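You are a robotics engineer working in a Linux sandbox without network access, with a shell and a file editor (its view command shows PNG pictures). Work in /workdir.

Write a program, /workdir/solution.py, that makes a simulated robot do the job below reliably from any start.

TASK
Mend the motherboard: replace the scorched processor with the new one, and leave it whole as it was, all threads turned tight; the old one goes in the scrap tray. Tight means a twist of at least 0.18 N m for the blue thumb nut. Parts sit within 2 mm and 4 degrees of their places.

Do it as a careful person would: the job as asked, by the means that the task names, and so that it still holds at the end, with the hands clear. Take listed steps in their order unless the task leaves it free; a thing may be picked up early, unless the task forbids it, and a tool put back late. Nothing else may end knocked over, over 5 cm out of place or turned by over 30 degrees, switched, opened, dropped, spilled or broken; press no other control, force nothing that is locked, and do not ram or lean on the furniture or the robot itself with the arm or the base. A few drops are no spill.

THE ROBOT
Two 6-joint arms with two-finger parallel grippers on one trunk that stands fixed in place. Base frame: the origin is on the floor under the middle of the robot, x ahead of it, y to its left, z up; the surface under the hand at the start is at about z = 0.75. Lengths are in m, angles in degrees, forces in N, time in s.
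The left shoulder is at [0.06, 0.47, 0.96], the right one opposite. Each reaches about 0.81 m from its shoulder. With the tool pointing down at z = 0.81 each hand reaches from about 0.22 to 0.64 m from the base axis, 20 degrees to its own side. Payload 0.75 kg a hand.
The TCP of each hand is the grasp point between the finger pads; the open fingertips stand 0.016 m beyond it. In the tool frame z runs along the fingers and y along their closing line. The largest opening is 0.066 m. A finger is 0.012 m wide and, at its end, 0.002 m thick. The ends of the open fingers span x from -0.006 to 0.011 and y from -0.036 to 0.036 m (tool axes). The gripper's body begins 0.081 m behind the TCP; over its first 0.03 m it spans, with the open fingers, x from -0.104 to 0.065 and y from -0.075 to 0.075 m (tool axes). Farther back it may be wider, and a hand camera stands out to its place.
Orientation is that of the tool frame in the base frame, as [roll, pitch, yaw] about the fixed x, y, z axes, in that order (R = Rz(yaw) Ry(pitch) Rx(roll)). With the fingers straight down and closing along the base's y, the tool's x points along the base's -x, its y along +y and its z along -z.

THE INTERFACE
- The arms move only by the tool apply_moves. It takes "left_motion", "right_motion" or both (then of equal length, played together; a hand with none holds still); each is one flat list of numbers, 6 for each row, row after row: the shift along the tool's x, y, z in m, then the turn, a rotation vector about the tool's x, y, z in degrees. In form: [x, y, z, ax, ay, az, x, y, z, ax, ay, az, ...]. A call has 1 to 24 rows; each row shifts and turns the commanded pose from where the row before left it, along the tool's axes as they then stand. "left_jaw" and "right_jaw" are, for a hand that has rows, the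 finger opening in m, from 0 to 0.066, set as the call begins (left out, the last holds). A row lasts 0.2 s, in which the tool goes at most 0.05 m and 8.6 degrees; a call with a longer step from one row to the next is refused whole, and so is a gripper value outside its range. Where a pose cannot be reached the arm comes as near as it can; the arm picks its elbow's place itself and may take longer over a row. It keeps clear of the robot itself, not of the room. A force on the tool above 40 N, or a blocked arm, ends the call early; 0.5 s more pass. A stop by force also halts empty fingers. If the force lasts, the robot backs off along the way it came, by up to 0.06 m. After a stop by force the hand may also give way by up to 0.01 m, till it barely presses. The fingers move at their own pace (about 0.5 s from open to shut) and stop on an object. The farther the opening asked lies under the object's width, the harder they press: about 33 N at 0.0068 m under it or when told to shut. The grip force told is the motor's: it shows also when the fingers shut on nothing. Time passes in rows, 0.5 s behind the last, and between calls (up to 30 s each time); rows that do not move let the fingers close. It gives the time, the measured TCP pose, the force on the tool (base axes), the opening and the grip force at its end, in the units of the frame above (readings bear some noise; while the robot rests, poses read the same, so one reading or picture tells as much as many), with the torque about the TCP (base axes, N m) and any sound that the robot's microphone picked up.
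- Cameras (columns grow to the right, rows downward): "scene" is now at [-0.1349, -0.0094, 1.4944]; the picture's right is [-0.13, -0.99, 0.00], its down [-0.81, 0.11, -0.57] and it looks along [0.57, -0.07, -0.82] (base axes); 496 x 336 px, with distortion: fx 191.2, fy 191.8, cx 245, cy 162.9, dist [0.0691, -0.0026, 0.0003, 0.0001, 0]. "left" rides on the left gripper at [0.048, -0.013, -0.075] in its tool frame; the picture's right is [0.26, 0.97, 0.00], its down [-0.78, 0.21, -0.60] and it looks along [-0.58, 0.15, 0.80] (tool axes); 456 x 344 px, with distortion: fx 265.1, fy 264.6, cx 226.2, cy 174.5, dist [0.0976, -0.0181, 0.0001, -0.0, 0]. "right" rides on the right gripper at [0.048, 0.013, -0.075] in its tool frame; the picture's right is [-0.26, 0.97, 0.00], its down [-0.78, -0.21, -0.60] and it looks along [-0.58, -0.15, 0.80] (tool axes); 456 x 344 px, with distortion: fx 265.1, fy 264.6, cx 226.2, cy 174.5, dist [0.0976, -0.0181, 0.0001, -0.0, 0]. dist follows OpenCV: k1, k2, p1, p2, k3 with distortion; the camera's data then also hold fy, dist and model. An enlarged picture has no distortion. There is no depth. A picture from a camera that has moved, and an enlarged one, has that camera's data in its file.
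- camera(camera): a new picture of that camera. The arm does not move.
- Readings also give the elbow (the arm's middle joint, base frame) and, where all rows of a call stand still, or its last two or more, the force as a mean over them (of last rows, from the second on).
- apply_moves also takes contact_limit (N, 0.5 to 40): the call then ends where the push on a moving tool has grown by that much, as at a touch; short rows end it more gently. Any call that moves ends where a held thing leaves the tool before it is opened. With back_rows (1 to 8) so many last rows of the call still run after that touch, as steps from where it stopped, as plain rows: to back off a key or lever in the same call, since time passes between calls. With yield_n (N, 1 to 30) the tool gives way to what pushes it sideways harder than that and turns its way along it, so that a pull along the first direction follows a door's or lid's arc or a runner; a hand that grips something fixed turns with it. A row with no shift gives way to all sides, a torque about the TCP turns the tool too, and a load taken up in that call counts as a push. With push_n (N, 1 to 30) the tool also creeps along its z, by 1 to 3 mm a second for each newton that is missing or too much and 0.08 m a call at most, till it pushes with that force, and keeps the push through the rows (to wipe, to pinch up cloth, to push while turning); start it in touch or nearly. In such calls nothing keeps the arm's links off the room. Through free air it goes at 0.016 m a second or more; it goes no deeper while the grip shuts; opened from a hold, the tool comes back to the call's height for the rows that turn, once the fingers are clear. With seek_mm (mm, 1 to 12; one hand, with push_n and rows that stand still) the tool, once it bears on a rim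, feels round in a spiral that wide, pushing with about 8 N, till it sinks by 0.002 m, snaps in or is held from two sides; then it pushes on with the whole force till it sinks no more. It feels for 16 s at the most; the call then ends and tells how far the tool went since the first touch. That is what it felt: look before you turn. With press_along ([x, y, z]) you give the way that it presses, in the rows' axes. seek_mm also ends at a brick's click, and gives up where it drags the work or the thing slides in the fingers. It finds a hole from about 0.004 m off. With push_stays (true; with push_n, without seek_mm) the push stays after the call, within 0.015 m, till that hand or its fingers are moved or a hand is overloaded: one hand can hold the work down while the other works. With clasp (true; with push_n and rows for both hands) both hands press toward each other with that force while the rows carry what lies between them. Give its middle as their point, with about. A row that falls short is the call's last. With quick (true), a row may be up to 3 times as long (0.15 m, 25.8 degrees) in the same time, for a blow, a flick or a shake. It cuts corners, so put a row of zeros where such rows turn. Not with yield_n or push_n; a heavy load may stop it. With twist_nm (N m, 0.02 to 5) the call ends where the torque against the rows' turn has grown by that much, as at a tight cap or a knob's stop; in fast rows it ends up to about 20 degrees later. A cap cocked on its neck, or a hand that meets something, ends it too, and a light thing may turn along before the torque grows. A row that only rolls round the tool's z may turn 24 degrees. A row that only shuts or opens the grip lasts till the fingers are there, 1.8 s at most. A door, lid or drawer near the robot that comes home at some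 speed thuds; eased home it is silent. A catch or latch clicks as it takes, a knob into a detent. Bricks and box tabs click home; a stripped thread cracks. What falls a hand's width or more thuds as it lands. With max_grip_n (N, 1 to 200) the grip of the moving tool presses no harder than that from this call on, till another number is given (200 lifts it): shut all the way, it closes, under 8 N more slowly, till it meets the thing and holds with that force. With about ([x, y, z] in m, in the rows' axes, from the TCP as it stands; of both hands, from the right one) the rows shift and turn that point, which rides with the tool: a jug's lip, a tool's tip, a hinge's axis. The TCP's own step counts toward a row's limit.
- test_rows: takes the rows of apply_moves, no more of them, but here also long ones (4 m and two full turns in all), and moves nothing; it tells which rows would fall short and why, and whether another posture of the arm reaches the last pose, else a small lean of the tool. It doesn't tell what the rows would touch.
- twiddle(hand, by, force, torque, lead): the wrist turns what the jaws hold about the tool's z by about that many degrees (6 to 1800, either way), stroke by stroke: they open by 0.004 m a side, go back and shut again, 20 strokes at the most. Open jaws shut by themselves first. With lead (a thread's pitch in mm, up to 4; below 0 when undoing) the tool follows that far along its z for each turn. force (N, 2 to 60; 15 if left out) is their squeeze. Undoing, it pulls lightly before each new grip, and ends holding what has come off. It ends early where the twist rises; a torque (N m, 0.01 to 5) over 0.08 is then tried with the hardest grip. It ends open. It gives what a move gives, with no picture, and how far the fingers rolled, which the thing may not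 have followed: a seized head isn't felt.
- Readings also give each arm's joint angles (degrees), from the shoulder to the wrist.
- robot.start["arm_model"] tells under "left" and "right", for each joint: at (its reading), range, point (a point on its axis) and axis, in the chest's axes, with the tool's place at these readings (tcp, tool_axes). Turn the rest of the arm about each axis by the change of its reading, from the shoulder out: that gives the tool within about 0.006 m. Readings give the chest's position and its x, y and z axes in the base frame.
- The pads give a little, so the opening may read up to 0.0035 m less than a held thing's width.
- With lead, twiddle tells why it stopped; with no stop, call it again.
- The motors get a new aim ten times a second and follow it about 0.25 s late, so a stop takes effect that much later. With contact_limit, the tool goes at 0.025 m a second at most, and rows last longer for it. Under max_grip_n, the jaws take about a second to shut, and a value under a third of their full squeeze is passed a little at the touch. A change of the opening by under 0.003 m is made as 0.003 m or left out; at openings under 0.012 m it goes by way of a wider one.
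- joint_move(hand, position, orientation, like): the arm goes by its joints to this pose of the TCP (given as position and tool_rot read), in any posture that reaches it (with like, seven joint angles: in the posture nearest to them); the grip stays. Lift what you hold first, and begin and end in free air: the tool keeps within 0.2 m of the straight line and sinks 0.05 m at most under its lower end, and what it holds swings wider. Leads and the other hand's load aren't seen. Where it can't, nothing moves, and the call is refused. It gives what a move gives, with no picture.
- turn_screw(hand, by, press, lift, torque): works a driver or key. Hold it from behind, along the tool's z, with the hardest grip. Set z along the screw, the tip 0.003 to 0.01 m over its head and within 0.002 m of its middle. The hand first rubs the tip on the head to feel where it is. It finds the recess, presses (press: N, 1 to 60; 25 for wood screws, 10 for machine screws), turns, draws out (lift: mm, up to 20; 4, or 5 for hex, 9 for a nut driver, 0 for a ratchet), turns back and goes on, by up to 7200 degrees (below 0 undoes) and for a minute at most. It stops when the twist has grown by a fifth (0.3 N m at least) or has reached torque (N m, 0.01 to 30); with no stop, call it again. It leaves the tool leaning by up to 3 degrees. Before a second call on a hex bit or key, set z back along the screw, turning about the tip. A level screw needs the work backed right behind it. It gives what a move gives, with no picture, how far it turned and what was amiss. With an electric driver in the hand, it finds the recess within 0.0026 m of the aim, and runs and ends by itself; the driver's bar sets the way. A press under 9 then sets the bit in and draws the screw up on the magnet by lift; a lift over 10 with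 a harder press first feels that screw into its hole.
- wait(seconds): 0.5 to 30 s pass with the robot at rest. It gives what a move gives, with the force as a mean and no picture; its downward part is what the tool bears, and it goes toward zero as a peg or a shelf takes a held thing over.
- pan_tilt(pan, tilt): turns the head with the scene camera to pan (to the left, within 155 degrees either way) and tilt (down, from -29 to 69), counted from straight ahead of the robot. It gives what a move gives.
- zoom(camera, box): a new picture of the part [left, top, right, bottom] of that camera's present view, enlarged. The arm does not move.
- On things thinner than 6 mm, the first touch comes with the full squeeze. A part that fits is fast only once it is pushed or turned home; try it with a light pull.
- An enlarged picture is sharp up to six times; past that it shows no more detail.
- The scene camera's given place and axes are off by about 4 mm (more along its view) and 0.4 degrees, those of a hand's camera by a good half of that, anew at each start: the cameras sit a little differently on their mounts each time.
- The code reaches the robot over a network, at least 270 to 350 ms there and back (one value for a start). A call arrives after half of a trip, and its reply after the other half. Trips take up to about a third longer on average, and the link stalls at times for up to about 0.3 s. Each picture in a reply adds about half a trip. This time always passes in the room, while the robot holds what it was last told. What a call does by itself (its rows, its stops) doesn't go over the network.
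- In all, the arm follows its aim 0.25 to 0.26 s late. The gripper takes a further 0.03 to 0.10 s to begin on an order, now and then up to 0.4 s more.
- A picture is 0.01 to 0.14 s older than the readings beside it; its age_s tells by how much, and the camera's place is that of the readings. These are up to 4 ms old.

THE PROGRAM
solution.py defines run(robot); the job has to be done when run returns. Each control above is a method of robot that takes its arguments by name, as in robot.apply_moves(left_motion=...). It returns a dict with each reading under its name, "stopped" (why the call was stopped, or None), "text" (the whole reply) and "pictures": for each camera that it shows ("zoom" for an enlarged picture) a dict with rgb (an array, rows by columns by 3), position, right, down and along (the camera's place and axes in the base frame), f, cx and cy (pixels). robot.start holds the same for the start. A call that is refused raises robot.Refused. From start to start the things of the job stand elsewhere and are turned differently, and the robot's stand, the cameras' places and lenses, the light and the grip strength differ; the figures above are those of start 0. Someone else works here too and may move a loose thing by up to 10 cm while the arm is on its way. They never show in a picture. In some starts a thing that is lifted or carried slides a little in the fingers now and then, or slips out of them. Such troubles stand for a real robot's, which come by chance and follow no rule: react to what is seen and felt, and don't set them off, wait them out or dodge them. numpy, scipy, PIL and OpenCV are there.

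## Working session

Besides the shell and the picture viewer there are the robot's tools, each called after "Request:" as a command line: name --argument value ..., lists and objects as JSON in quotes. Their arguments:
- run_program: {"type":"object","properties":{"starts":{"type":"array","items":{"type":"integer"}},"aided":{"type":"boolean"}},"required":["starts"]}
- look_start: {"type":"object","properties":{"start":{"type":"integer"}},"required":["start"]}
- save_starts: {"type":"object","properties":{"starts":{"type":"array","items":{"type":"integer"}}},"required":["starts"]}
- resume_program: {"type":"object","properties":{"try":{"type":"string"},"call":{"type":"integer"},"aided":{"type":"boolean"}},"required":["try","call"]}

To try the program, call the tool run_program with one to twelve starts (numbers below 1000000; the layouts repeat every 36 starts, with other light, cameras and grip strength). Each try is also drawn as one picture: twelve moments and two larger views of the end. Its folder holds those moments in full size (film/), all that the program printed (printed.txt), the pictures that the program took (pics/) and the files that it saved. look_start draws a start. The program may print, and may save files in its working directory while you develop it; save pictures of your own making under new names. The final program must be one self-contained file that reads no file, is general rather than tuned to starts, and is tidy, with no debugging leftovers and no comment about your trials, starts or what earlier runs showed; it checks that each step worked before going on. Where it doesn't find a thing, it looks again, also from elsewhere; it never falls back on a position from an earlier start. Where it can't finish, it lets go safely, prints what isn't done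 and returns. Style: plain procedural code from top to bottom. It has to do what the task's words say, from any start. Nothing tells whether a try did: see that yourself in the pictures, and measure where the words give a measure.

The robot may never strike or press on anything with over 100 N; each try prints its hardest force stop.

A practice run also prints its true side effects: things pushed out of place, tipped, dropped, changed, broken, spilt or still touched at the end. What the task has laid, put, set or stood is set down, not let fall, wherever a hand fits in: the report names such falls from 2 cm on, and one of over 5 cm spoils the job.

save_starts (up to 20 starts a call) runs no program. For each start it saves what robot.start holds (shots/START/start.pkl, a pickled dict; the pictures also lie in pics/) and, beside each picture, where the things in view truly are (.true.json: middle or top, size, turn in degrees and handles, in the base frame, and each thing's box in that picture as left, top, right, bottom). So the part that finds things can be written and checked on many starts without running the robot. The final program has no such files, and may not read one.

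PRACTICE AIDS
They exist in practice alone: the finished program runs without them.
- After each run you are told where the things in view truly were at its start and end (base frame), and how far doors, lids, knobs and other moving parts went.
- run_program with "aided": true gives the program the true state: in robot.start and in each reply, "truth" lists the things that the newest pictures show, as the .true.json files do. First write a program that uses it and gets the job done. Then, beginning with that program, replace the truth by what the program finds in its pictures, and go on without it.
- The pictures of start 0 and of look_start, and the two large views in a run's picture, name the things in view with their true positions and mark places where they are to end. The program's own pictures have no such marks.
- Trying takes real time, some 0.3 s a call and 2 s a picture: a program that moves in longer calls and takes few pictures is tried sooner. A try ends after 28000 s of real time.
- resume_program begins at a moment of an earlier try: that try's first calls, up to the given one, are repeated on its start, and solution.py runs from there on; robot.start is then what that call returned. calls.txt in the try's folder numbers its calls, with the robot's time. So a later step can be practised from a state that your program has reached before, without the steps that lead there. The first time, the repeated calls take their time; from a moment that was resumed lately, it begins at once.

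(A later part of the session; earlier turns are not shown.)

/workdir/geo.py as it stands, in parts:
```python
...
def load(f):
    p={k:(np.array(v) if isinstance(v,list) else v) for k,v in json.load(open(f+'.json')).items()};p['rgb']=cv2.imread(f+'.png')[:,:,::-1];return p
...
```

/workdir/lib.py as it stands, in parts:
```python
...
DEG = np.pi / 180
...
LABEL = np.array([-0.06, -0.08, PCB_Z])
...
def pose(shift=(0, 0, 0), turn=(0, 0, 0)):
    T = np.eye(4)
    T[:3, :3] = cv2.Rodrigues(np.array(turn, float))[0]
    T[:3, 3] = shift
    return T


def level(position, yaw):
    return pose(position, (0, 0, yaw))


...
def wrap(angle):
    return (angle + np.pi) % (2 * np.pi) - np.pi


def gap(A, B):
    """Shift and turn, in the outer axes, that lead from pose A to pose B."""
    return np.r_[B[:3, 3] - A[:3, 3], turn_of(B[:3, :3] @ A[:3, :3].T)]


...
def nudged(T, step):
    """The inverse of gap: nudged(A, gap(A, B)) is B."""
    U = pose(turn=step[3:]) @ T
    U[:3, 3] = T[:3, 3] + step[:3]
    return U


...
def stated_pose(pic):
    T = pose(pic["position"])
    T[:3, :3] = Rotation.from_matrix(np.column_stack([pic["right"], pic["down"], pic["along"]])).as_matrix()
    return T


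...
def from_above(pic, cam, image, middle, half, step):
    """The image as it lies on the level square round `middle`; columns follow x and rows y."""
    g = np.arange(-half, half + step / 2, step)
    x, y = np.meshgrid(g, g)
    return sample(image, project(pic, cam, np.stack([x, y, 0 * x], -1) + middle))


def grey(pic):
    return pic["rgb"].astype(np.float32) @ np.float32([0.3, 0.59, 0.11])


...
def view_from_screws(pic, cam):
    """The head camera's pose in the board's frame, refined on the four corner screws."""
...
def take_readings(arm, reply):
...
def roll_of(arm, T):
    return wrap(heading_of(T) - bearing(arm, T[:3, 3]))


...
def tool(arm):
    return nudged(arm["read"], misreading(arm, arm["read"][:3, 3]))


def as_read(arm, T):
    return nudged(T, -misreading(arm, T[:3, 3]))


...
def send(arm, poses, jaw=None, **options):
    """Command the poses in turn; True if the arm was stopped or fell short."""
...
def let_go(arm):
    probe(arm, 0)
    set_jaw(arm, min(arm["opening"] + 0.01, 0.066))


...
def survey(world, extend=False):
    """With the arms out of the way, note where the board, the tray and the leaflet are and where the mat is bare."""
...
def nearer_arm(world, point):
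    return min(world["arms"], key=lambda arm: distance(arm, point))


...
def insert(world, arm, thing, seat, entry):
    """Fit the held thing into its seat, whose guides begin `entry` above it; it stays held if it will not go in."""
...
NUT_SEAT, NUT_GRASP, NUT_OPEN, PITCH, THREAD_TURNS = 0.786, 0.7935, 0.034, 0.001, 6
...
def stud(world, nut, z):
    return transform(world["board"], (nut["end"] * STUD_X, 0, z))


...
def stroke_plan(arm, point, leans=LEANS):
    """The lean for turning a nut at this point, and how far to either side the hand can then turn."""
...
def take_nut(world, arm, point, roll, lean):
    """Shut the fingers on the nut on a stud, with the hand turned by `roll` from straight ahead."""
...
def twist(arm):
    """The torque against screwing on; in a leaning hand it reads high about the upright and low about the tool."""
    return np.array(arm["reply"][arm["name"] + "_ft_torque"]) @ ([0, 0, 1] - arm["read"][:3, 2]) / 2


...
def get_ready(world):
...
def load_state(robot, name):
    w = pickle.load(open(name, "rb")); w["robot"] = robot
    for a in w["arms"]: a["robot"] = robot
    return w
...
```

View /workdir/runs/054_start248/film.png

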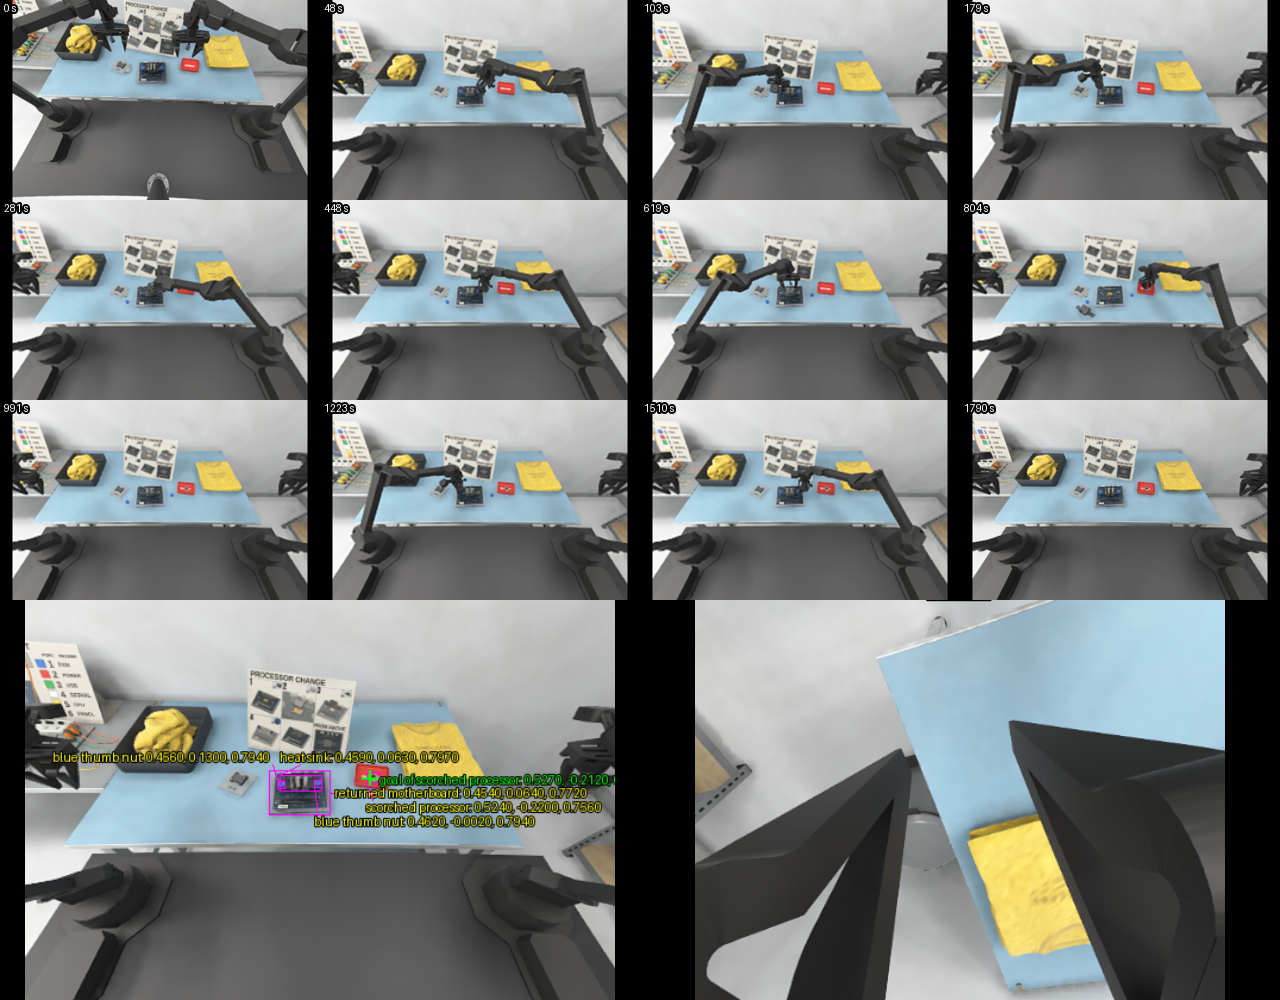

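```bash
cd /workdir; cp solution.py final_054.txt; cmp solution.py runs/054_start248/solution.py && echo same; ls -d runs/04[7-9]* runs/05[0-3]*; for d in $(ls -d runs/05[2-3]*); do echo "== $d"; cat $d/solution.py; cat $d/printed.txt | cut -c1-250 | head -40; done; cat build.py; cat src/z_dev.py
```

```text
same
runs/047_start197
runs/048_start201
runs/049_start201
runs/050_start201
runs/051_start194
runs/052_start201
runs/053_start194
== runs/052_start201
import sys;sys.path.insert(0,'/workdir')
from lib import *
def run(robot):
    w=load_state(robot,'/workdir/runs/%s/s7.pkl'%('046_start201' if robot.start["time_s"]>2000 else '038_start86'))
    r=robot.wait(seconds=0.5)
    for a in w["arms"]: take_readings(a,r);a["aim"]=a["read"];a["adrift"]=True;a["leaflet"]=pose((2,0,0))
    if robot.start["time_s"]<2000:
        for a in w["arms"]: a["error"]=(np.zeros(6),0.0)
        del w["specks"];get_ready(w)
    def yaw(): return [t["yaw"] for t in robot.camera(camera=a["name"])["truth"] if "nut" in t["name"] and norm(t["centre"][:2]-p[:2])<0.04][0]
    for k in ("near","far"):
        survey(w);nut=w["things"][k];p=stud(w,nut,NUT_GRASP);a=nearer_arm(w,p);lean,half=stroke_plan(a,p);y0=None
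        for n in range(4):
            take_nut(w,a,p,20*DEG,lean);y0=y0 or yaw();r0=roll_of(a,tool(a))
            pivot=as_read(a,pose(p));turn=pivot@level((0,0,0),-3*DEG)@inv(pivot);out=[];op=[]
            for i in range(14):
                send(a,[nudged(a["aim"],gap(a["read"],turn@a["read"]))]);out.append("%d"%(100*twist(a)));op.append("%d"%(a["opening"]*1e4-200))
                if any(x in a["reply"]["text"] for x in ("crack","stopped")): print(a["reply"]["text"][-150:])
            print(k,round(lean/DEG),"gain %d"%(wrap((y0-yaw())*DEG)/DEG),"hand %d"%((r0-roll_of(a,tool(a)))/DEG)," ".join(out),"|"," ".join(op))
        let_go(a)
    survey(w)
near 13 gain 4 hand 39 40 35 32 25 21 18 16 11 17 17 28 32 38 33 | 43 46 48 50 50 50 48 46 43 43 43 45 46 50
near 13 gain 6 hand 39 31 35 43 34 27 27 21 11 13 4 23 29 35 40 | 43 43 45 46 48 50 50 48 46 43 43 43 45 46
near 13 gain 9 hand 39 14 26 35 40 34 27 25 19 13 7 9 13 28 38 | 43 43 43 45 46 48 50 50 48 45 43 43 43 45
near 13 gain 11 hand 39 12 21 33 39 40 32 29 24 19 16 8 17 26 38 | 43 43 43 43 45 46 50 50 48 46 45 43 43 43
far 25 gain 4 hand 40 10 19 32 31 39 33 26 24 9 4 3 -1 11 16 | 43 43 43 43 45 46 48 50 50 48 46 45 43 43
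far 25 gain 6 hand 41 9 5 13 24 30 39 28 15 21 10 6 -1 9 16 | 46 45 43 43 43 45 46 48 50 50 48 46 43 42
far 25 gain 8 hand 40 13 7 11 22 33 35 28 28 17 13 7 -4 7 40 | 46 46 43 43 43 45 46 48 50 50 48 46 43 42
far 25 gain 9 hand 41 13 8 3 20 24 39 41 32 24 15 10 11 2 19 | 48 46 45 43 43 43 45 46 50 50 50 48 46 43
== runs/053_start194
import sys;sys.path.insert(0,'/workdir')
from lib import *
def run(robot):
    w=load_state(robot,'/workdir/runs/%s/s7.pkl'%('046_start201' if robot.start["time_s"]>2000 else '038_start86'))
    r=robot.wait(seconds=0.5)
    for a in w["arms"]: take_readings(a,r);a["aim"]=a["read"];a["adrift"]=True;a["leaflet"]=pose((2,0,0))
    if robot.start["time_s"]<2000:
        for a in w["arms"]: a["error"]=(np.zeros(6),0.0)
        del w["specks"];get_ready(w)
    def yaw(): return [t["yaw"] for t in robot.camera(camera=a["name"])["truth"] if "nut" in t["name"] and norm(t["centre"][:2]-p[:2])<0.04][0]
    for k in ("near","far"):
        survey(w);nut=w["things"][k];p=stud(w,nut,NUT_GRASP);a=nearer_arm(w,p);lean,half=stroke_plan(a,p);y0=None
        for n in range(4):
            take_nut(w,a,p,20*DEG,lean);y0=y0 or yaw();r0=roll_of(a,tool(a))
            pivot=as_read(a,pose(p));turn=pivot@level((0,0,0),-3*DEG)@inv(pivot);out=[];op=[]
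            for i in range(14):
                send(a,[nudged(a["aim"],gap(a["read"],turn@a["read"]))]);out.append("%d"%(100*twist(a)));op.append("%d"%(a["opening"]*1e4-200))
                if any(x in a["reply"]["text"] for x in ("crack","stopped")): print(a["reply"]["text"][-150:])
            print(k,round(lean/DEG),"gain %d"%(wrap((y0-yaw())*DEG)/DEG),"hand %d"%((r0-roll_of(a,tool(a)))/DEG)," ".join(out),"|"," ".join(op))
        let_go(a)
    survey(w)
near 1 gain 4 hand 40 33 31 19 15 11 20 31 31 46 43 37 36 32 21 | 48 48 48 46 44 44 44 44 44 46 48 48 50 50
near 1 gain 8 hand 40 37 34 29 22 21 15 10 20 27 40 43 40 33 28 | 46 48 48 48 48 46 44 44 44 44 46 48 48 50
near 1 gain 11 hand 39 44 39 37 31 20 20 22 13 17 35 43 41 39 37 | 44 46 48 48 48 48 46 44 44 44 44 46 48 48
near 1 gain 13 hand 40 34 42 42 30 28 29 14 6 8 22 32 44 41 36 | 44 44 46 48 48 48 48 46 44 44 44 44 46 48
far 1 gain 2 hand 40 29 22 19 21 20 23 39 43 43 28 32 22 19 13 | 48 48 48 46 44 44 44 44 46 48 48 50 50 48
far 1 gain 6 hand 40 31 28 23 13 16 16 23 33 38 43 40 30 28 24 | 48 48 48 48 46 44 44 44 44 46 48 50 50 50
far 1 gain 9 hand 40 36 37 28 28 24 18 12 17 36 41 44 36 33 27 | 48 48 50 48 48 46 44 44 44 44 46 48 48 50
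far 1 gain 11 hand 39 48 41 37 34 20 11 13 19 21 40 43 38 41 37 | 44 46 48 48 48 48 46 44 44 44 44 46 48 50
import glob,sys
files=sorted(glob.glob('/workdir/src/*.py'))
s=''.join(open(f).read() for f in files)
open('/workdir/lib.py','w').write(s)
STUB="import sys;sys.path.insert(0,'/workdir')\nimport lib\n"
mode=sys.argv[1] if len(sys.argv)>1 else ''
if mode=='dev':
    open('/workdir/solution.py','w').write(STUB+'def run(robot): lib.dev_run(robot)\n')
if mode=='resume':
    open('/workdir/solution.py','w').write(STUB+'def run(robot): lib.dev_run(robot,%r,%s,%s)\n'%('/workdir/runs/%s/s%s.pkl'%(sys.argv[2],sys.argv[3]),sys.argv[3],sys.argv[4] if len(sys.argv)>4 else 99))
    t=[l.split()[-1] for l in open('/workdir/runs/%s/trace.txt'%sys.argv[2]) if l.startswith('STEP '+sys.argv[3])]
    print(t);print(*[l[:80] for l in open('/workdir/runs/%s/calls.txt'%sys.argv[2]) if 'wait' in l],sep='')
if mode in('final','check'):
    s=''.join(l for f in files[:-1] for l in open(f) if 'trace(' not in l and 'keep(' not in l)
    compile(s,'final','exec')
    open('/workdir/solution.py' if mode=='final' else '/tmp/final.py','w').write(s)


import pickle, os
np.set_printoptions(precision=2, suppress=True, linewidth=200)
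KEPT = []
def fmt(x):
    if isinstance(x, np.ndarray) and x.shape == (6,):
        return "[%.1f %.1f %.1f|%.1f %.1f %.1f]" % (*x[:3] * 1e3, *x[3:] / DEG)
    if isinstance(x, np.ndarray) and x.shape == (4, 4):
        return "<%.1f %.1f %.1f yaw %.1f tilt %.1f>" % (*x[:3, 3] * 1e3, yaw_of(x) / DEG, tilt_of(x) / DEG)
    if isinstance(x, float):
        return "%.4g" % x
    return str(x)
def trace(*a):
    with open("trace.txt", "a") as f:
        print(*map(fmt, a), file=f)
def keep(arm, view, world=None):
    os.makedirs("views", exist_ok=True)
    n = len(KEPT); KEPT.append(0)
    extra = {k: arm.get(k) for k in ("name", "mount", "opening", "read", "joints", "grip")} if arm else {}
    if world: extra.update(board=world["board"], raised=world["raised"])
    view = {k: v for k, v in view.items() if k in ("pic", "cam", "hidden", "drawn", "fixed", "board", "true")}
    pickle.dump({**view, **extra}, open("views/%03d.pkl" % n, "wb"))
    trace("view", n, arm and arm["reply"]["time_s"], view.get("fixed"))
def save_state(world, name="state.pkl"):
    strip = lambda d: {k: v for k, v in d.items() if k != "robot"}
    w = strip(world); w["arms"] = [strip(a) for a in world["arms"]]
    pickle.dump(w, open(name, "wb"))
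def load_state(robot, name):
    w = pickle.load(open(name, "rb")); w["robot"] = robot
    for a in w["arms"]: a["robot"] = robot
    return w
def truth(world, *names):
    r = world["robot"].camera(camera="scene")
    for t in r.get("truth", []):
        if any(n in t["name"] for n in names): trace("   truth", t["name"], t.get("centre"), t.get("yaw"), t.get("tilt"))
def brief(r):
    return " | ".join(l for l in r["text"].split("\n") if not any(k in l for k in ("elbow", "chest", "head pan", "joint angles")))
def st(a,B,tag=''):
    r=a['reply'];n=a['name']
    trace('  ',tag,'t',r['time_s'],(inv(B)@tool(a))[:3,3]*1e3,'aim-read',(inv(B)[:3,:3]@(a['aim']-a['read'])[:3,3])*1e3,'roll %.0f'%(a['joints'][5]/DEG),'F',r[n+'_ft_force'],r[n+'_ft_torque'],r[n+'_grip_width'],r[n+'_grip_force'],r['stopped'] or '',*[l for l in r['text'].split('\n') if 'sound' in l or 'hear' in l])
def zoom(a,box=(150,100,320,250)):
    pic=a['robot'].zoom(camera=a['name'],box=list(box))['pictures']['zoom']
    v=dict(pic=pic,cam=tool(a)@a['mount']@inv(a['stated'])@inv(a['read'])@stated_pose(pic),hidden=np.zeros(pic['rgb'].shape[:2],np.uint8));keep(a,v);return v
def odd(r):
    x=[l for l in r.get("text","").split("\n") if l and not l.startswith(("left_","right_","left joints allow","right joints allow","time_s","chest","head pan","stops so far"))]
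    if x: trace("  NOTE", r.get("time_s"), " | ".join(x)[:300])
def dev_run(robot, state=None, first=0, last=99):
    import traceback
    if state: world = load_state(robot, state)
    else:
        world = dict(robot=robot); world["arms"] = [new_arm(world, n) for n in ("left", "right")]
    if state:
        for t in world.get("things", {}).values():
            t.update(NUT if "nut" in t["name"] else SINK if "sink" in t["name"] else CHIP)
    for k, (step, words) in enumerate(STEPS):
        if first <= k <= last:
            save_state(world, "s%d.pkl" % k); trace("STEP", k, words, robot.wait(seconds=0.5)["time_s"])
            try: step(world)
            except Exception:
                trace(traceback.format_exc()); print("FAILED", words, traceback.format_exc().split("\n")[-2]); return
    for a in world["arms"]: park(a)
    save_state(world, "s%d.pkl" % (min(last, k) + 1)); trace("DONE")
```

```bash
cd /workdir; cat src/g_job.py; sed -n 1,200p src/c_arm.py
```

```text
# ---------------------------------------------------------------- the job

CHIP_SEAT, SINK_SEAT = 0.7744, 0.779


def get_ready(world):
    for arm, side in zip(world["arms"], (1, -1)):
        for place in ((0.33, 0.4 * side, 0.93), (0.3, 0.3 * side, 0.9), (0.36, 0.5 * side, 0.95)):
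            travel(arm, hand_down(place, 0))
            if calibrate_camera(arm):
                break
        park(arm)
    find_board(world)
    for arm in world["arms"]:
        find_hand(world, arm)
    parts = dict(near=dict(NUT, name="first thumb nut", end=-1, twin="far", at=(-STUD_X, 0, NUT_SEAT)),
                 far=dict(NUT, name="second thumb nut", end=1, twin="near", at=(STUD_X, 0, NUT_SEAT)),
                 sink=dict(SINK, name="heat sink", at=(0, 0, SINK_SEAT)),
                 old=dict(CHIP, name="scorched processor", scorched=True, twin="new", at=(0, 0, CHIP_SEAT)),
                 new=dict(CHIP, name="new processor", scorched=False, twin="old", at=(-0.22, 0.03, TABLE_Z)))
    world["things"] = {key: dict(part, pose=world["board"] @ pose(part["at"]), known=key != "new", failed=np.zeros(2))
                       for key, part in parts.items()}


def clear_off(world, thing):
    """Move the thing from the board to the mat, unless it lies there."""
    for _ in range(6):
        if not is_on_board(world, thing["pose"]) and thing["pose"][2, 3] < TABLE_Z + 0.007:
            return
        survey(world)
        find(world, thing)
        _, arm, side, lean = plan_grip(world, thing, [thing["pose"]])
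        pick(world, arm, thing, side, lean)
        if holds(arm):
            put_aside(world, arm, thing)
    raise RuntimeError("the %s could not be taken off" % thing["name"])


def remove_nuts(world):
    for key in ("near", "far"):
        take_off_stud(world, world["things"][key])
        clear_off(world, world["things"][key])


def remove_sink(world):
    clear_off(world, world["things"]["sink"])
    world["raised"] = FITTINGS
    survey(world, True)


def tray_is_there(world, views):
    """Whether the last view shows the tray's red all round its middle."""
    view = views[-1]
    pixels = project(view["pic"], view["cam"], circle(0.042, 0, 36)[None, :, 0] + world["tray"])
    red, free = sample(layer(view, "red"), pixels) > 0.15, sample(1 - view["hidden"], pixels) > 0
    trace("tray", red.sum(), free.sum())
    return red.sum() > 0.4 * free.sum()


def scrap_old(world):
    old = world["things"]["old"]

    def in_tray():
        if "tray" not in world:
            raise RuntimeError("the scrap tray was not found")
        return level(world["tray"], bearing(nearer_arm(world, world["tray"]), world["tray"]))

    def lay_in(arm, target):
        if not set_down(world, arm, old, target, tray_is_there):
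            return False
        survey(world)
        return norm(old["pose"][:2, 3] - world["tray"][:2]) < 0.028

    bring(world, old, in_tray, lay_in)


def install(world, thing, height, entry):
    bring(world, thing, lambda: raised(world["board"], height),
          lambda arm, seat: insert(world, arm, thing, seat, entry))


def fit_new(world):
    install(world, world["things"]["new"], CHIP_SEAT, 0.0035)


def fit_sink(world):
    install(world, world["things"]["sink"], SINK_SEAT, 0.011)
    world["raised"] = FITTINGS + COOLER


def fit_nuts(world):
    for key in ("near", "far"):
        screw_on(world, world["things"][key])


STEPS = [(get_ready, "find the board"), (remove_nuts, "undo the thumb nuts"), (remove_sink, "take the heat sink off"),
         (scrap_old, "put the scorched processor in the tray"), (fit_new, "fit the new processor"),
         (fit_sink, "put the heat sink back"), (fit_nuts, "tighten the thumb nuts")]


def run(robot):
    world = dict(robot=robot)
    world["arms"] = [new_arm(world, name) for name in ("left", "right")]
    for done, (step, _) in enumerate(STEPS):
        try:
            step(world)
        except (RuntimeError, robot.Refused) as trouble:
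            print("Stopped: %s. Not done: %s." % (trouble, "; ".join(words for _, words in STEPS[done:])))
            break
    for arm in world["arms"]:
        park(arm)


# ---------------------------------------------------------------- the arms

# A joint rests beyond its command by its sag, give or take its friction; both grow with the arm's reach.
SAG = np.radians([[0, -0.22, 0.4, 0, 0, 0], [0, 2.7, 0, 0, 0, 0]])
FRICTION = np.radians([[0.13, 0.05, 0.38, 0.12, 0.16, 0.11], [0, 1.62, 0, 0, 0, 0]])
TRIM_LIMIT = np.radians([0.2, 0.9, 0.4, 0.25, 0.3, 0.3])
TRIM_GAIN = np.array([0.4, 0.6, 0.15, 0.3, 0.3, 0.4])
PLUMB = 1.18 * DEG  # the lean that puts the wrist right over the fingertips
CARRY_Z = 0.84
FULL_STRETCH = 0.6
GRIPPER_BODY = [(-0.108, 0, -0.097), (0, -0.075, -0.097), (0, 0.075, -0.097), (0.061, 0, -0.08)]
LEAFLET_WIDTH, LEAFLET_SLANT = 0.42, 0.5


def new_arm(world, name):
    start = world["robot"].start
    model, chest = start["arm_model"][name], np.array(start["chest position"])
    home = pose(chest + model["tcp"])
    home[:3, :3] = Rotation.from_matrix(np.transpose(model["tool_axes"])).as_matrix()
    axes = np.array(model["axis"])[REAL_JOINTS]
    arm = dict(name=name, robot=world["robot"], home=home @ TIPS, axes=axes / norm(axes, axis=1)[:, None],
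               pivots=np.array(model["point"])[REAL_JOINTS] + chest,
               home_joints=np.radians(model["at"])[REAL_JOINTS], limits=np.radians(model["range"])[REAL_JOINTS],
               error=(np.zeros(6), 0.0), trim=np.zeros((2, 6)), adrift=True, leaflet=pose((2, 0, 0)))
    take_readings(arm, start)
    arm["aim"] = arm["read"]
    return arm


def take_readings(arm, reply):
    name = arm["name"]
    arm["read"] = pose(reply[name + "_position"],
                       Rotation.from_euler("xyz", reply[name + "_tool_rot"], degrees=True).as_rotvec()) @ TIPS
    joints = np.radians(reply[name + "_joint angles"])[REAL_JOINTS]
    T, J = forward(arm, joints)
    noise = np.diag([0.03] * 3 + [2.0] * 3)
    arm["joints"] = joints + J.T @ np.linalg.solve(J @ J.T + noise, gap(T, arm["read"]))
    arm["opening"] = reply[name + "_grip_width"]
    arm["reply"] = reply
    odd(reply)  # trace(


def forward(arm, joints):
    """The tool's pose and the Jacobian at these joint angles."""
    T, axes, pivots = np.eye(4), [], []
    for axis, pivot, angle in zip(arm["axes"], arm["pivots"], joints - arm["home_joints"]):
        axes.append(T[:3, :3] @ axis)
        pivots.append(transform(T, pivot))
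        turn = pose(turn=axis * angle)
        turn[:3, 3] = pivot - turn[:3, :3] @ pivot
        T = T @ turn
    T = T @ arm["home"]
    return T, np.vstack([np.cross(axes, T[:3, 3] - pivots).T, np.transpose(axes)])


def joints_for(arm, T, joints):
    """The joint angles, near the given ones, that bring the tool to T."""
    for _ in range(12):
        now, J = forward(arm, joints)
        step = J.T @ np.linalg.solve(J @ J.T + 1e-5 * np.eye(6), gap(now, T))
        joints = joints + np.clip(step, -0.3, 0.3)
        if norm(step) < 1e-4:
            break
    return joints


def bearing(arm, point):
    away = np.asarray(point)[:2] - arm["pivots"][1, :2]
    return np.arctan2(away[1], away[0])


def distance(arm, points):
    return norm(np.asarray(points)[..., :2] - arm["pivots"][1, :2], axis=-1)


def wrist_at(arm, T):
    return transform(T @ inv(arm["home"]), arm["pivots"][4])


def stretch(arm, T):
    """Distance from shoulder to wrist with the tool truly at T."""
    return norm(wrist_at(arm, as_read(arm, T)) - arm["pivots"][1])


def roll_of(arm, T):
    return wrap(heading_of(T) - bearing(arm, T[:3, 3]))


def anchor(arm):
    """Rows count from the commanded pose, which is known again after a move by the joints."""
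    T = raised(arm["aim"], 0.004)
    angles = Rotation.from_matrix(T[:3, :3]).as_euler("xyz", degrees=True)
    try:
        take_readings(arm, arm["robot"].joint_move(hand=arm["name"], position=(T @ inv(TIPS))[:3, 3].tolist(),
                                                   orientation=angles.tolist()))
    except arm["robot"].Refused:
        return
    arm["adrift"] = bool(arm["reply"]["stopped"])
    arm["aim"] = arm["read"] if arm["adrift"] else T


def misreading(arm, point):
    """What has to be added to a reading near this point to give the true tool pose."""
    error, where = arm["error"]
    return np.r_[error[:3], transform(level((0, 0, 0), bearing(arm, point) - where), error[3:])]


def tool(arm):
    return nudged(arm["read"], misreading(arm, arm["read"][:3, 3]))


def as_read(arm, T):
    return nudged(T, -misreading(arm, T[:3, 3]))


def line_to(start, end, stride=0.03, angle=7 * DEG):
    way = gap(start, end)
    count = int(max(norm(way[:3]) / stride, norm(way[3:]) / angle)) + 1
    return [nudged(start, way * (k + 1) / count) for k in range(count)]


def send(arm, poses, jaw=None, **options):
    """Command the poses in turn; True if the arm was stopped or fell short."""
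    name, angle = arm["name"], (24 if "quick" in options else 8.3) * DEG
    aims = [aim for last, T in zip([arm["aim"]] + poses, poses) for aim in line_to(last, T, 0.04, angle)]
    for first in range(0, len(aims), 24):
        rows = []
        for aim in aims[first:first + 24]:
            step = TIPS @ inv(arm["aim"]) @ aim @ inv(TIPS)
            shift, turn = step[:3, 3].round(4), (turn_of(step) / DEG).round(2)  # as the robot rounds them
            rows += [*shift, *turn]
            arm["aim"] = arm["aim"] @ inv(TIPS) @ pose(shift, turn * DEG) @ TIPS
        if jaw is not None:
            options[name + "_jaw"] = float(jaw)
        take_readings(arm, arm["robot"].apply_moves(**{name + "_motion": [float(x) for x in rows]}, **options))
        if arm["reply"]["stopped"] or "out of reach" in arm["reply"]["text"] or apart(arm["aim"], arm["read"]) > 0.07:
            arm.update(aim=arm["read"], adrift=True)
            return True
    return False


def set_jaw(arm, opening, rows=3, **options):
    return send(arm, [arm["aim"]] * rows, jaw=opening, **options)


def travel(arm, target):
    """Go through free air to a true pose, keeping within the arm's reach and the wrist's stops."""
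    if arm["adrift"]:
        anchor(arm)
    arm["trim"] = arm["trim"] / 2
    ends = [arm["aim"], raised(as_read(arm, target), 0.003 + 0.06 * distance(arm, target[:3, 3]) ** 2)]
    rolls = [roll_of(arm, T) for T in ends]
    tilts = [pose(T[:3, 3]) @ inv(level(T[:3, 3], heading_of(T))) @ T for T in ends]
    way, path = gap(*tilts), []
    sweep = abs(rolls[1] - rolls[0]) + abs(bearing(arm, ends[1][:3, 3]) - bearing(arm, ends[0][:3, 3]))
    count = int(max(norm(way[:3]) / 0.03, (sweep + norm(way[3:])) / (6.5 * DEG))) + 1
    for share in np.arange(1, count + 1) / count:
        T = nudged(tilts[0], way * share)
        T = nudged(T, [0, 0, 0, 0, 0, bearing(arm, T[:3, 3]) + rolls[0] + share * (rolls[1] - rolls[0])])
        away = wrist_at(arm, T) - arm["pivots"][1]
        path.append(pose(away * [1, 1, 0] * min(FULL_STRETCH / norm(away) - 1, 0)) @ T)
    return send(arm, path)


def drive(arm, goals, free=True, **options):
    """Lead the joints through the goals, each commanded ahead by its friction, and let them rest at the last."""
    reach = np.array([1, distance(arm, wrist_at(arm, arm["read"]))])
    lag = reach @ SAG + np.outer([1, -1], reach @ FRICTION) + arm["trim"]
    way, commands = np.zeros(6), []
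    for last, goal in zip([arm["joints"]] + goals, goals):
        way = np.where(np.abs(goal - last) > 0.02 * DEG, np.sign(goal - last), way)
        commands.append(goal - lag.mean(0) + way * (lag[0] - lag[1]) / 2)
    commands += [commands[-1]] * 2 + [goals[-1] - lag.mean(0)]
    stopped = send(arm, [forward(arm, joints)[0] for joints in commands], **options)
    if free and not stopped:
        trim = arm["trim"] + TRIM_GAIN * np.array([way < 0, way > 0]) * (arm["joints"] - goals[-1])
        arm["trim"] = np.clip(trim, -TRIM_LIMIT, TRIM_LIMIT)
    return stopped


def follow(arm, path, **options):
    goals = [arm["joints"]]
    for T in path:
        goals.append(joints_for(arm, as_read(arm, T), goals[-1]))
    return drive(arm, goals[1:], **options)


def fine_step(arm, target):
    """The turn of shoulder and wrist that gives the target's place and heading; the tool tilts a little."""
    step = np.zeros(6)
    J = forward(arm, arm["joints"])[1]
    step[[1, 3, 4, 5]] = np.linalg.solve(J[[0, 1, 2, 5]][:, [1, 3, 4, 5]], gap(tool(arm), target)[[0, 1, 2, 5]])
    return step


def steer(arm, target, within=0.001, rounds=4):
    """Bring the tool to a near target; the wrist makes the finest shifts."""
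    for _ in range(rounds):
```

```bash
cd /workdir; cat > solution.py <<'EOF'
import sys;sys.path.insert(0,'/workdir')
from lib import *
def run(robot):
    w=load_state(robot,'/workdir/runs/038_start86/s7.pkl')
    r=robot.wait(seconds=0.5)
    for a in w["arms"]: take_readings(a,r);a["aim"]=a["read"];a["adrift"]=True;a["leaflet"]=pose((2,0,0));a["error"]=(np.zeros(6),0.0)
    del w["specks"];get_ready(w)
    def info(): return [t for t in robot.camera(camera=a["name"])["truth"] if "nut" in t["name"] and norm(t["centre"][:2]-p[:2])<0.04][0]
    for k in ("far","near"):
        survey(w);nut=w["things"][k];p=stud(w,nut,NUT_GRASP);a=nearer_arm(w,p);lean,half=stroke_plan(a,p);y0=None
        for n in range(3):
            take_nut(w,a,p,20*DEG,lean)
            if y0 is None: t=info();y0=t["yaw"];print(k,t["centre"],y0,"half",half/DEG)
            r0=roll_of(a,tool(a))
            pivot=as_read(a,pose(p));turn=pivot@level((0,0,0),-3*DEG)@inv(pivot);out=[];op=[]
            for i in range(14):
                send(a,[nudged(a["aim"],gap(a["read"],turn@a["read"]))]);out.append("%d"%(100*twist(a)));op.append("%d"%(a["opening"]*1e4-200))
                if any(x in a["reply"]["text"] for x in ("crack","stopped")): print(a["reply"]["text"][-150:])
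            t=info()
            print(k,round(lean/DEG),"gain %d"%(wrap((y0-t["yaw"])*DEG)/DEG),"hand %d"%((r0-roll_of(a,tool(a)))/DEG)," ".join(out),"|"," ".join(op),t["centre"])
        let_go(a)
    survey(w)
EOF
```

```text
(no output)
```

Request:
resume_program --try "054_start248" --call 879 --aided true

```text
start 248: the program ran to its end; ended at 2036 s after 173 calls; force stops 0; side effects: none; picture: runs/055_start248/film.png
truly, at the start (base frame, m): returned motherboard middle [0.454, 0.064, 0.772], turned -87.0 degrees; new processor middle [0.471, 0.248, 0.757], turned 179.0 degrees; heat sink middle [0.459, 0.064, 0.797], turned -87.0 degrees; blue thumb nut middle [0.456, 0.13, 0.794], turned -87.0 degrees; blue thumb nut middle [0.463, -0.001, 0.794], turned -87.0 degrees; scrap tray top [0.527, -0.212, 0.754], turned -99.0 degrees; processor holder middle [0.503, 0.305, 0.76], turned -114.0 degrees; scrap tray middle [0.527, -0.212, 0.761], turned -99.0 degrees
truly, at the end (base frame, m): returned motherboard middle [0.454, 0.064, 0.772], turned -88.0 degrees; heat sink middle [0.459, 0.063, 0.797], turned -88.0 degrees; blue thumb nut middle [0.456, 0.13, 0.794], turned 105.0 degrees; blue thumb nut middle [0.461, -0.002, 0.794], turned -151.0 degrees; scorched processor middle [0.524, -0.22, 0.756], turned 28.0 degrees; scrap tray top [0.527, -0.212, 0.754], turned -99.0 degrees
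far [0.462, -0.002, 0.794] -144.0 half 50.0
far 25 gain 2 hand 40 17 36 43 43 30 28 25 14 9 -5 7 9 18 28 | 44 44 44 45 46 48 48 48 48 45 44 44 44 44 [0.462, -0.002, 0.794]
far 25 gain 4 hand 40 8 16 28 42 33 29 27 20 18 9 0 8 17 24 | 44 44 44 44 45 46 48 48 48 46 45 44 42 44 [0.461, -0.002, 0.794]
far 25 gain 6 hand 40 5 18 27 36 50 31 23 23 12 7 -3 0 12 18 | 44 44 44 44 44 46 48 48 48 48 46 44 42 42 [0.461, -0.002, 0.794]
near [0.456, 0.13, 0.794] 115.0 half 150.0
near 1 gain 4 hand 41 31 20 13 16 19 27 37 51 41 39 32 29 30 20 | 48 48 46 45 44 44 44 44 45 46 48 48 48 48 [0.456, 0.13, 0.794]
near 1 gain 8 hand 40 41 30 27 16 22 19 20 30 39 37 38 32 24 30 | 46 48 48 48 46 44 44 44 44 45 46 48 48 48 [0.456, 0.13, 0.794]
near 1 gain 9 hand 40 37 35 34 21 12 15 15 18 35 35 41 36 42 25 | 46 46 48 48 48 46 44 44 44 44 45 46 48 48 [0.456, 0.13, 0.794]
```

```bash
cd /workdir; cp final_054.txt solution.py; cat runs/055*/printed.txt | cut -c1-250
```

```text
far [0.462, -0.002, 0.794] -144.0 half 50.0
far 25 gain 2 hand 40 17 36 43 43 30 28 25 14 9 -5 7 9 18 28 | 44 44 44 45 46 48 48 48 48 45 44 44 44 44 [0.462, -0.002, 0.794]
far 25 gain 4 hand 40 8 16 28 42 33 29 27 20 18 9 0 8 17 24 | 44 44 44 44 45 46 48 48 48 46 45 44 42 44 [0.461, -0.002, 0.794]
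far 25 gain 6 hand 40 5 18 27 36 50 31 23 23 12 7 -3 0 12 18 | 44 44 44 44 44 46 48 48 48 48 46 44 42 42 [0.461, -0.002, 0.794]
near [0.456, 0.13, 0.794] 115.0 half 150.0
near 1 gain 4 hand 41 31 20 13 16 19 27 37 51 41 39 32 29 30 20 | 48 48 46 45 44 44 44 44 45 46 48 48 48 48 [0.456, 0.13, 0.794]
near 1 gain 8 hand 40 41 30 27 16 22 19 20 30 39 37 38 32 24 30 | 46 48 48 48 46 44 44 44 44 45 46 48 48 48 [0.456, 0.13, 0.794]
near 1 gain 9 hand 40 37 35 34 21 12 15 15 18 35 35 41 36 42 25 | 46 46 48 48 48 46 44 44 44 44 45 46 48 48 [0.456, 0.13, 0.794]
```

```bash
cd /workdir; cmp solution.py runs/054_start248/solution.py && echo "solution.py is the file of run 054"; ls runs/054_start199/pics | wc -l; ls runs/054_start199/pics | tr '\n' ' ' | cut -c1-2500; echo; cat $(ls runs/054_start199/pics/*zoom*.json | head -3) | cut -c1-600; ls runs/054_start199/film
```

```text
solution.py is the file of run 054
316
000_left.json 000_left.png 000_right.json 000_right.png 000_scene.json 000_scene.png 005_left.json 005_left.png 007_left.json 007_left.png 014_right.json 014_right.png 016_right.json 016_right.png 021_scene.json 021_scene.png 022_zoom.json 022_zoom.png 023_zoom.json 023_zoom.png 024_zoom.json 024_zoom.png 029_left.json 029_left.png 032_zoom.json 032_zoom.png 037_right.json 037_right.png 040_zoom.json 040_zoom.png 041_zoom.json 041_zoom.png 042_zoom.json 042_zoom.png 048_left.json 048_left.png 051_left.json 051_left.png 057_left.json 057_left.png 063_left.json 063_left.png 069_left.json 069_left.png 076_left.json 076_left.png 082_left.json 082_left.png 088_left.json 088_left.png 094_left.json 094_left.png 102_zoom.json 102_zoom.png 105_left.json 105_left.png 108_left.json 108_left.png 109_zoom.json 109_zoom.png 114_zoom.json 114_zoom.png 120_zoom.json 120_zoom.png 121_zoom.json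 121_zoom.png 128_right.json 128_right.png 130_right.json 130_right.png 136_right.json 136_right.png 141_right.json 141_right.png 147_right.json 147_right.png 151_right.json 151_right.png 156_right.json 156_right.png 162_right.json 162_right.png 168_right.json 168_right.png 176_zoom.json 176_zoom.png 179_right.json 179_right.png 181_right.json 181_right.png 182_zoom.json 182_zoom.png 188_zoom.json 188_zoom.png 193_zoom.json 193_zoom.png 194_zoom.json 194_zoom.png 199_left.json 199_left.png 203_left.json 203_left.png 204_zoom.json 204_zoom.png 207_left.json 207_left.png 209_zoom.json 209_zoom.png 212_zoom.json 212_zoom.png 216_zoom.json 216_zoom.png 218_left.json 218_left.png 221_left.json 221_left.png 222_zoom.json 222_zoom.png 227_zoom.json 227_zoom.png 232_zoom.json 232_zoom.png 233_zoom.json 233_zoom.png 234_zoom.json 234_zoom.png 236_zoom.json 236_zoom.png 240_left.json 240_left.png 249_right.json 249_right.png 250_zoom.json 250_zoom.png 253_right.json 253_right.png 254_zoom.json 254_zoom.png 261_zoom.json 261_zoom.png 266_zoom.json 266_zoom.png 269_right.json 269_right.png 271_right.json 271_right.png 272_zoom.json 272_zoom.png 278_zoom.json 278_zoom.png 283_zoom.json 283_zoom.png 284_zoom.json 284_zoom.png 285_zoom.json 285_zoom.png 286_zoom.json 286_zoom.png 287_zoom.json 287_zoom.png 291_left.json 291_left.png 297_zoom.json 297_zoom.png 299_zoom.json 299_zoom.png 304_zoom.json 304_zoom.png 308_zoom.json 308_zoom.png 312_left.json 312_left.png 314_left.json 314_left.png 315_zoom.json 315_zoom.png 317_left.json 317_left.png 324_left.json 324_left.png 325_zoom.json 325_zoom.png 3

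{"position": [-0.1311, 0.0001, 1.4986], "right": [0.0013, -1.0, 0.0], "down": [-0.7874, -0.001, -0.6165], "along": [0.6165, 0.0008, -0.7874], "f": 442.5, "cx": 247.3, "cy": 152.4, "age_s": 0.118}{"position": [-0.1311, 0.0001, 1.4986], "right": [0.0013, -1.0, 0.0], "down": [-0.7874, -0.001, -0.6165], "along": [0.6165, 0.0008, -0.7874], "f": 1887.6, "cx": 346.6, "cy": 62.5, "age_s": 0.106}{"position": [-0.1311, 0.0001, 1.4986], "right": [0.0013, -1.0, 0.0], "down": [-0.7874, -0.001, -0.6165], "along": [0.6165, 0.0008, -0.7874], "f": 1804.4, "cx": 343.4, "cy": 63.6, "age_s": 0.121}
00_0s.png
01_35s.png
02_91s.png
03_132s.png
04_194s.png
05_302s.png
06_413s.png
07_637s.png
08_748s.png
09_880s.png
10_1087s.png
11_1218s.png
```

```bash
cd /workdir; cat > t30.py <<'EOF'
import glob,json,cv2,numpy as np
from lib import *
S={199:(.382,.036,-93),200:(.381,.086,-93),202:(.418,.02,-92),213:(.404,.122,-108),233:(.42,.039,-106),273:(.498,.064,-115),222:(.49,-.07,-100),226:(.394,.101,-73),244:(.373,-.009,-86),248:(.459,.064,-87),219:(.379,-.031,-78),241:(.473,-.039,-85)}
tiles=[]
for s,(x,y,a) in S.items():
    B=level((x,y,0),a*DEG);got=[]
    for j in sorted(glob.glob('runs/054_start%d/pics/*_zoom.json'%s),key=lambda p:int(p.split('/')[-1].split('_')[0])):
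        p=json.load(open(j))
        if p['position'][2]<1.4 or p['f']<1400: continue
        p['rgb']=cv2.imread(j[:-4]+'png')[...,::-1].copy()
        try: cam=view_from_screws(p,inv(B)@stated_pose(p))
        except Exception: cam=None
        if cam is None:
            for d in [(dx,dy,0) for dx in(-.012,-.006,0,.006,.012) for dy in(-.012,-.006,0,.006,.012)]:
                try: cam=view_from_screws(p,pose(d)@inv(B)@stated_pose(p))
                except Exception: cam=None
                if cam is not None: B=B@inv(pose(d));break
        if cam is None: continue
        top=from_above(p,cam,p['rgb'],(0,0,0.778),0.032,0.00032)
        strap=from_above(p,cam,grey(p),(0.043,0,0.786),0.004,0.001).mean()/from_above(p,cam,grey(p),LABEL,0.003,0.001).mean()
        got.append((j.split('/')[-1][:4],top,strap))
    v=np.array([g[2] for g in got]);bare=[g for g in got if g[2]<(v.min()+v[0])/2]
    print(s,np.round(v,2))
    for g in (bare[0],bare[-1]):
        t=np.ascontiguousarray(g[1][...,::-1]);cv2.putText(t,'%d %s'%(s,g[0]),(2,12),0,0.45,(0,255,255),1);tiles.append(t)
cv2.imwrite('pics/socket_054.png',np.vstack([np.hstack(tiles[i:i+6]) for i in range(0,24,6)]))
EOF
python3 t30.py
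```

```text
199 [0.44 0.46 0.46 0.46 0.45 0.46 0.47 0.5  0.5  0.5  0.5  0.5  0.47 0.47]Traceback (most recent call last):
  File "/workdir/t30.py", line 24, in <module>
    for g in (bare[0],bare[-1]):
              ~~~~^^^
IndexError: list index out of range
```

View /workdir/pics/socket_054.png

```text
The path /workdir/pics/socket_054.png does not exist. Please provide a valid path.
```

```bash
cd /workdir; python3 - <<'EOF'
s=open('t30.py').read()
a=s.index("    v=np.array(");b=s.index("    print(s,")
s=s[:a]+"    bl=lambda t:cv2.GaussianBlur(t.astype(np.float32).mean(2),(0,0),4).ravel()\n    v=np.array([np.corrcoef(bl(g[1]),bl(got[0][1]))[0,1] for g in got]);bare=[g for g,c in zip(got,v) if c<(1+v.min())/2]\n"+s[b:]
open('t30.py','w').write(s)
EOF
python3 t30.py
```

```text
199 [1.   0.99 0.99 0.99 0.99 0.99 0.99 0.26 0.26 0.19 0.19 0.25 0.99 0.99]
200 [1.   1.   1.   1.   1.   1.   1.   1.   0.29 0.29 0.21 0.21 0.21 0.21 0.29 0.96 0.96 0.96]
202 [1.   0.99 0.99 0.99 0.99 0.99 0.99 0.28 0.28 0.17 0.17 0.23 0.96 0.96]
213 [1.   1.   0.99 1.   1.   0.99 0.99 0.36 0.36 0.3  0.3  0.3  0.38 0.97 0.98]
233 [1.   1.   1.   1.   1.   1.   0.99 0.31 0.31 0.32 0.21 0.21 0.21 0.22 0.22 0.22 0.3  0.94 0.94]
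273 [1.   0.99 0.99 0.99 0.99 0.98 0.96 0.38 0.38 0.31 0.31 0.31 0.31 0.37 0.95 0.95]
222 [1.   0.99 0.99 0.99 0.99 0.99 0.99 0.31 0.31 0.22 0.22 0.22 0.24 0.99 0.93]
226 [1.   0.99 0.99 0.99 0.99 0.99 0.99 0.31 0.31 0.21 0.21 0.21 0.21 0.28 0.94 0.95]
244 [1.   1.   0.99 0.99 0.99 0.99 0.99 0.24 0.24 0.17 0.17 0.23 0.94 0.94]
248 [1.   0.99 0.99 0.99 0.99 0.99 0.99 0.28 0.28 0.14 0.14 0.14 0.2  0.97 0.97]
219 [1.   1.   1.   1.   1.   1.   1.   0.23 0.23 0.32 0.16 0.17 0.23 0.95 0.95]
241 [1.   1.   1.   1.   1.   0.99 1.   0.29 0.29 0.16 0.17 0.17 0.17 0.23 0.97 0.95]
```

View /workdir/pics/socket_054.png

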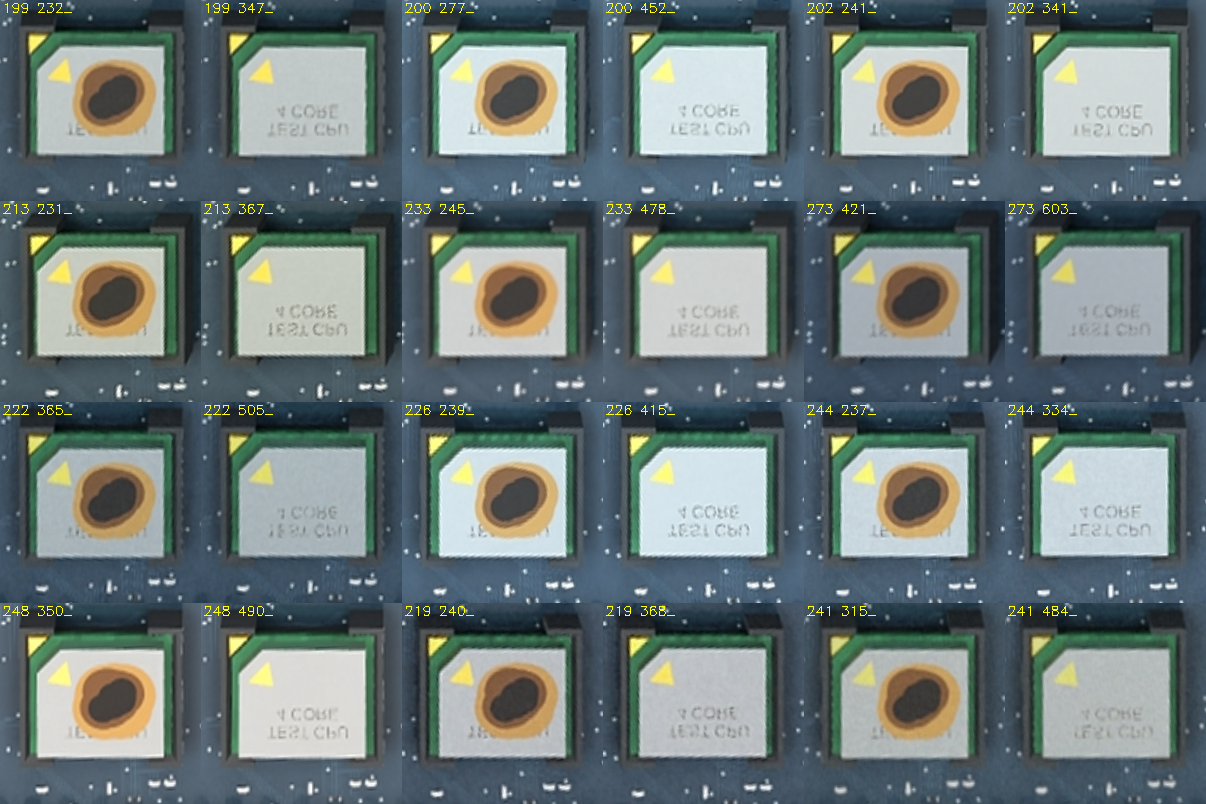

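```bash
cd /workdir; cmp solution.py runs/054_start199/solution.py && echo identical; python3 -c "import ast;ast.parse(open('solution.py').read());print('parses')"; grep -nE "^import|^from|open\(|pickle|truth|trace|print\(|imwrite" solution.py; grep -nE "#" solution.py | grep -v -- "-----"
```

```text
identical
parses
7:import cv2
8:import numpy as np
9:from numpy.linalg import inv, norm
10:from scipy.optimize import least_squares
11:from scipy.spatial.transform import Rotation
1591:            print("Stopped: %s. Not done: %s." % (trouble, "; ".join(words for _, words in STEPS[done:])))
16:# The board's frame: origin under the socket, x along the studs, y toward the ports.
29:# "Tool" poses have the tool's axes, but their origin lies midway between the ends of the fingers.
414:# A joint rests beyond its command by its sag, give or take its friction; both grow with the arm's reach.
419:PLUMB = 1.18 * DEG  # the lean that puts the wrist right over the fingertips
540:            shift, turn = step[:3, 3].round(4), (turn_of(step) / DEG).round(2)  # as the robot rounds them
766:# Each part's frame has its origin in the middle of its underside.
822:    lid[:, 0, 2] = CHIP_BASE + CHIP_RIM / np.maximum(facing(lid, eye), slope)  # the lid's side mirrors the rim
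930:# depth: height of the fingertips in a grip; widths: the opening in a grip across the part's y and x;
931:# alike: the turn after which it looks the same; match: the share of its edges that must be found;
932:# slack: how far from its seat it may seem to be when it is within its guides.
```

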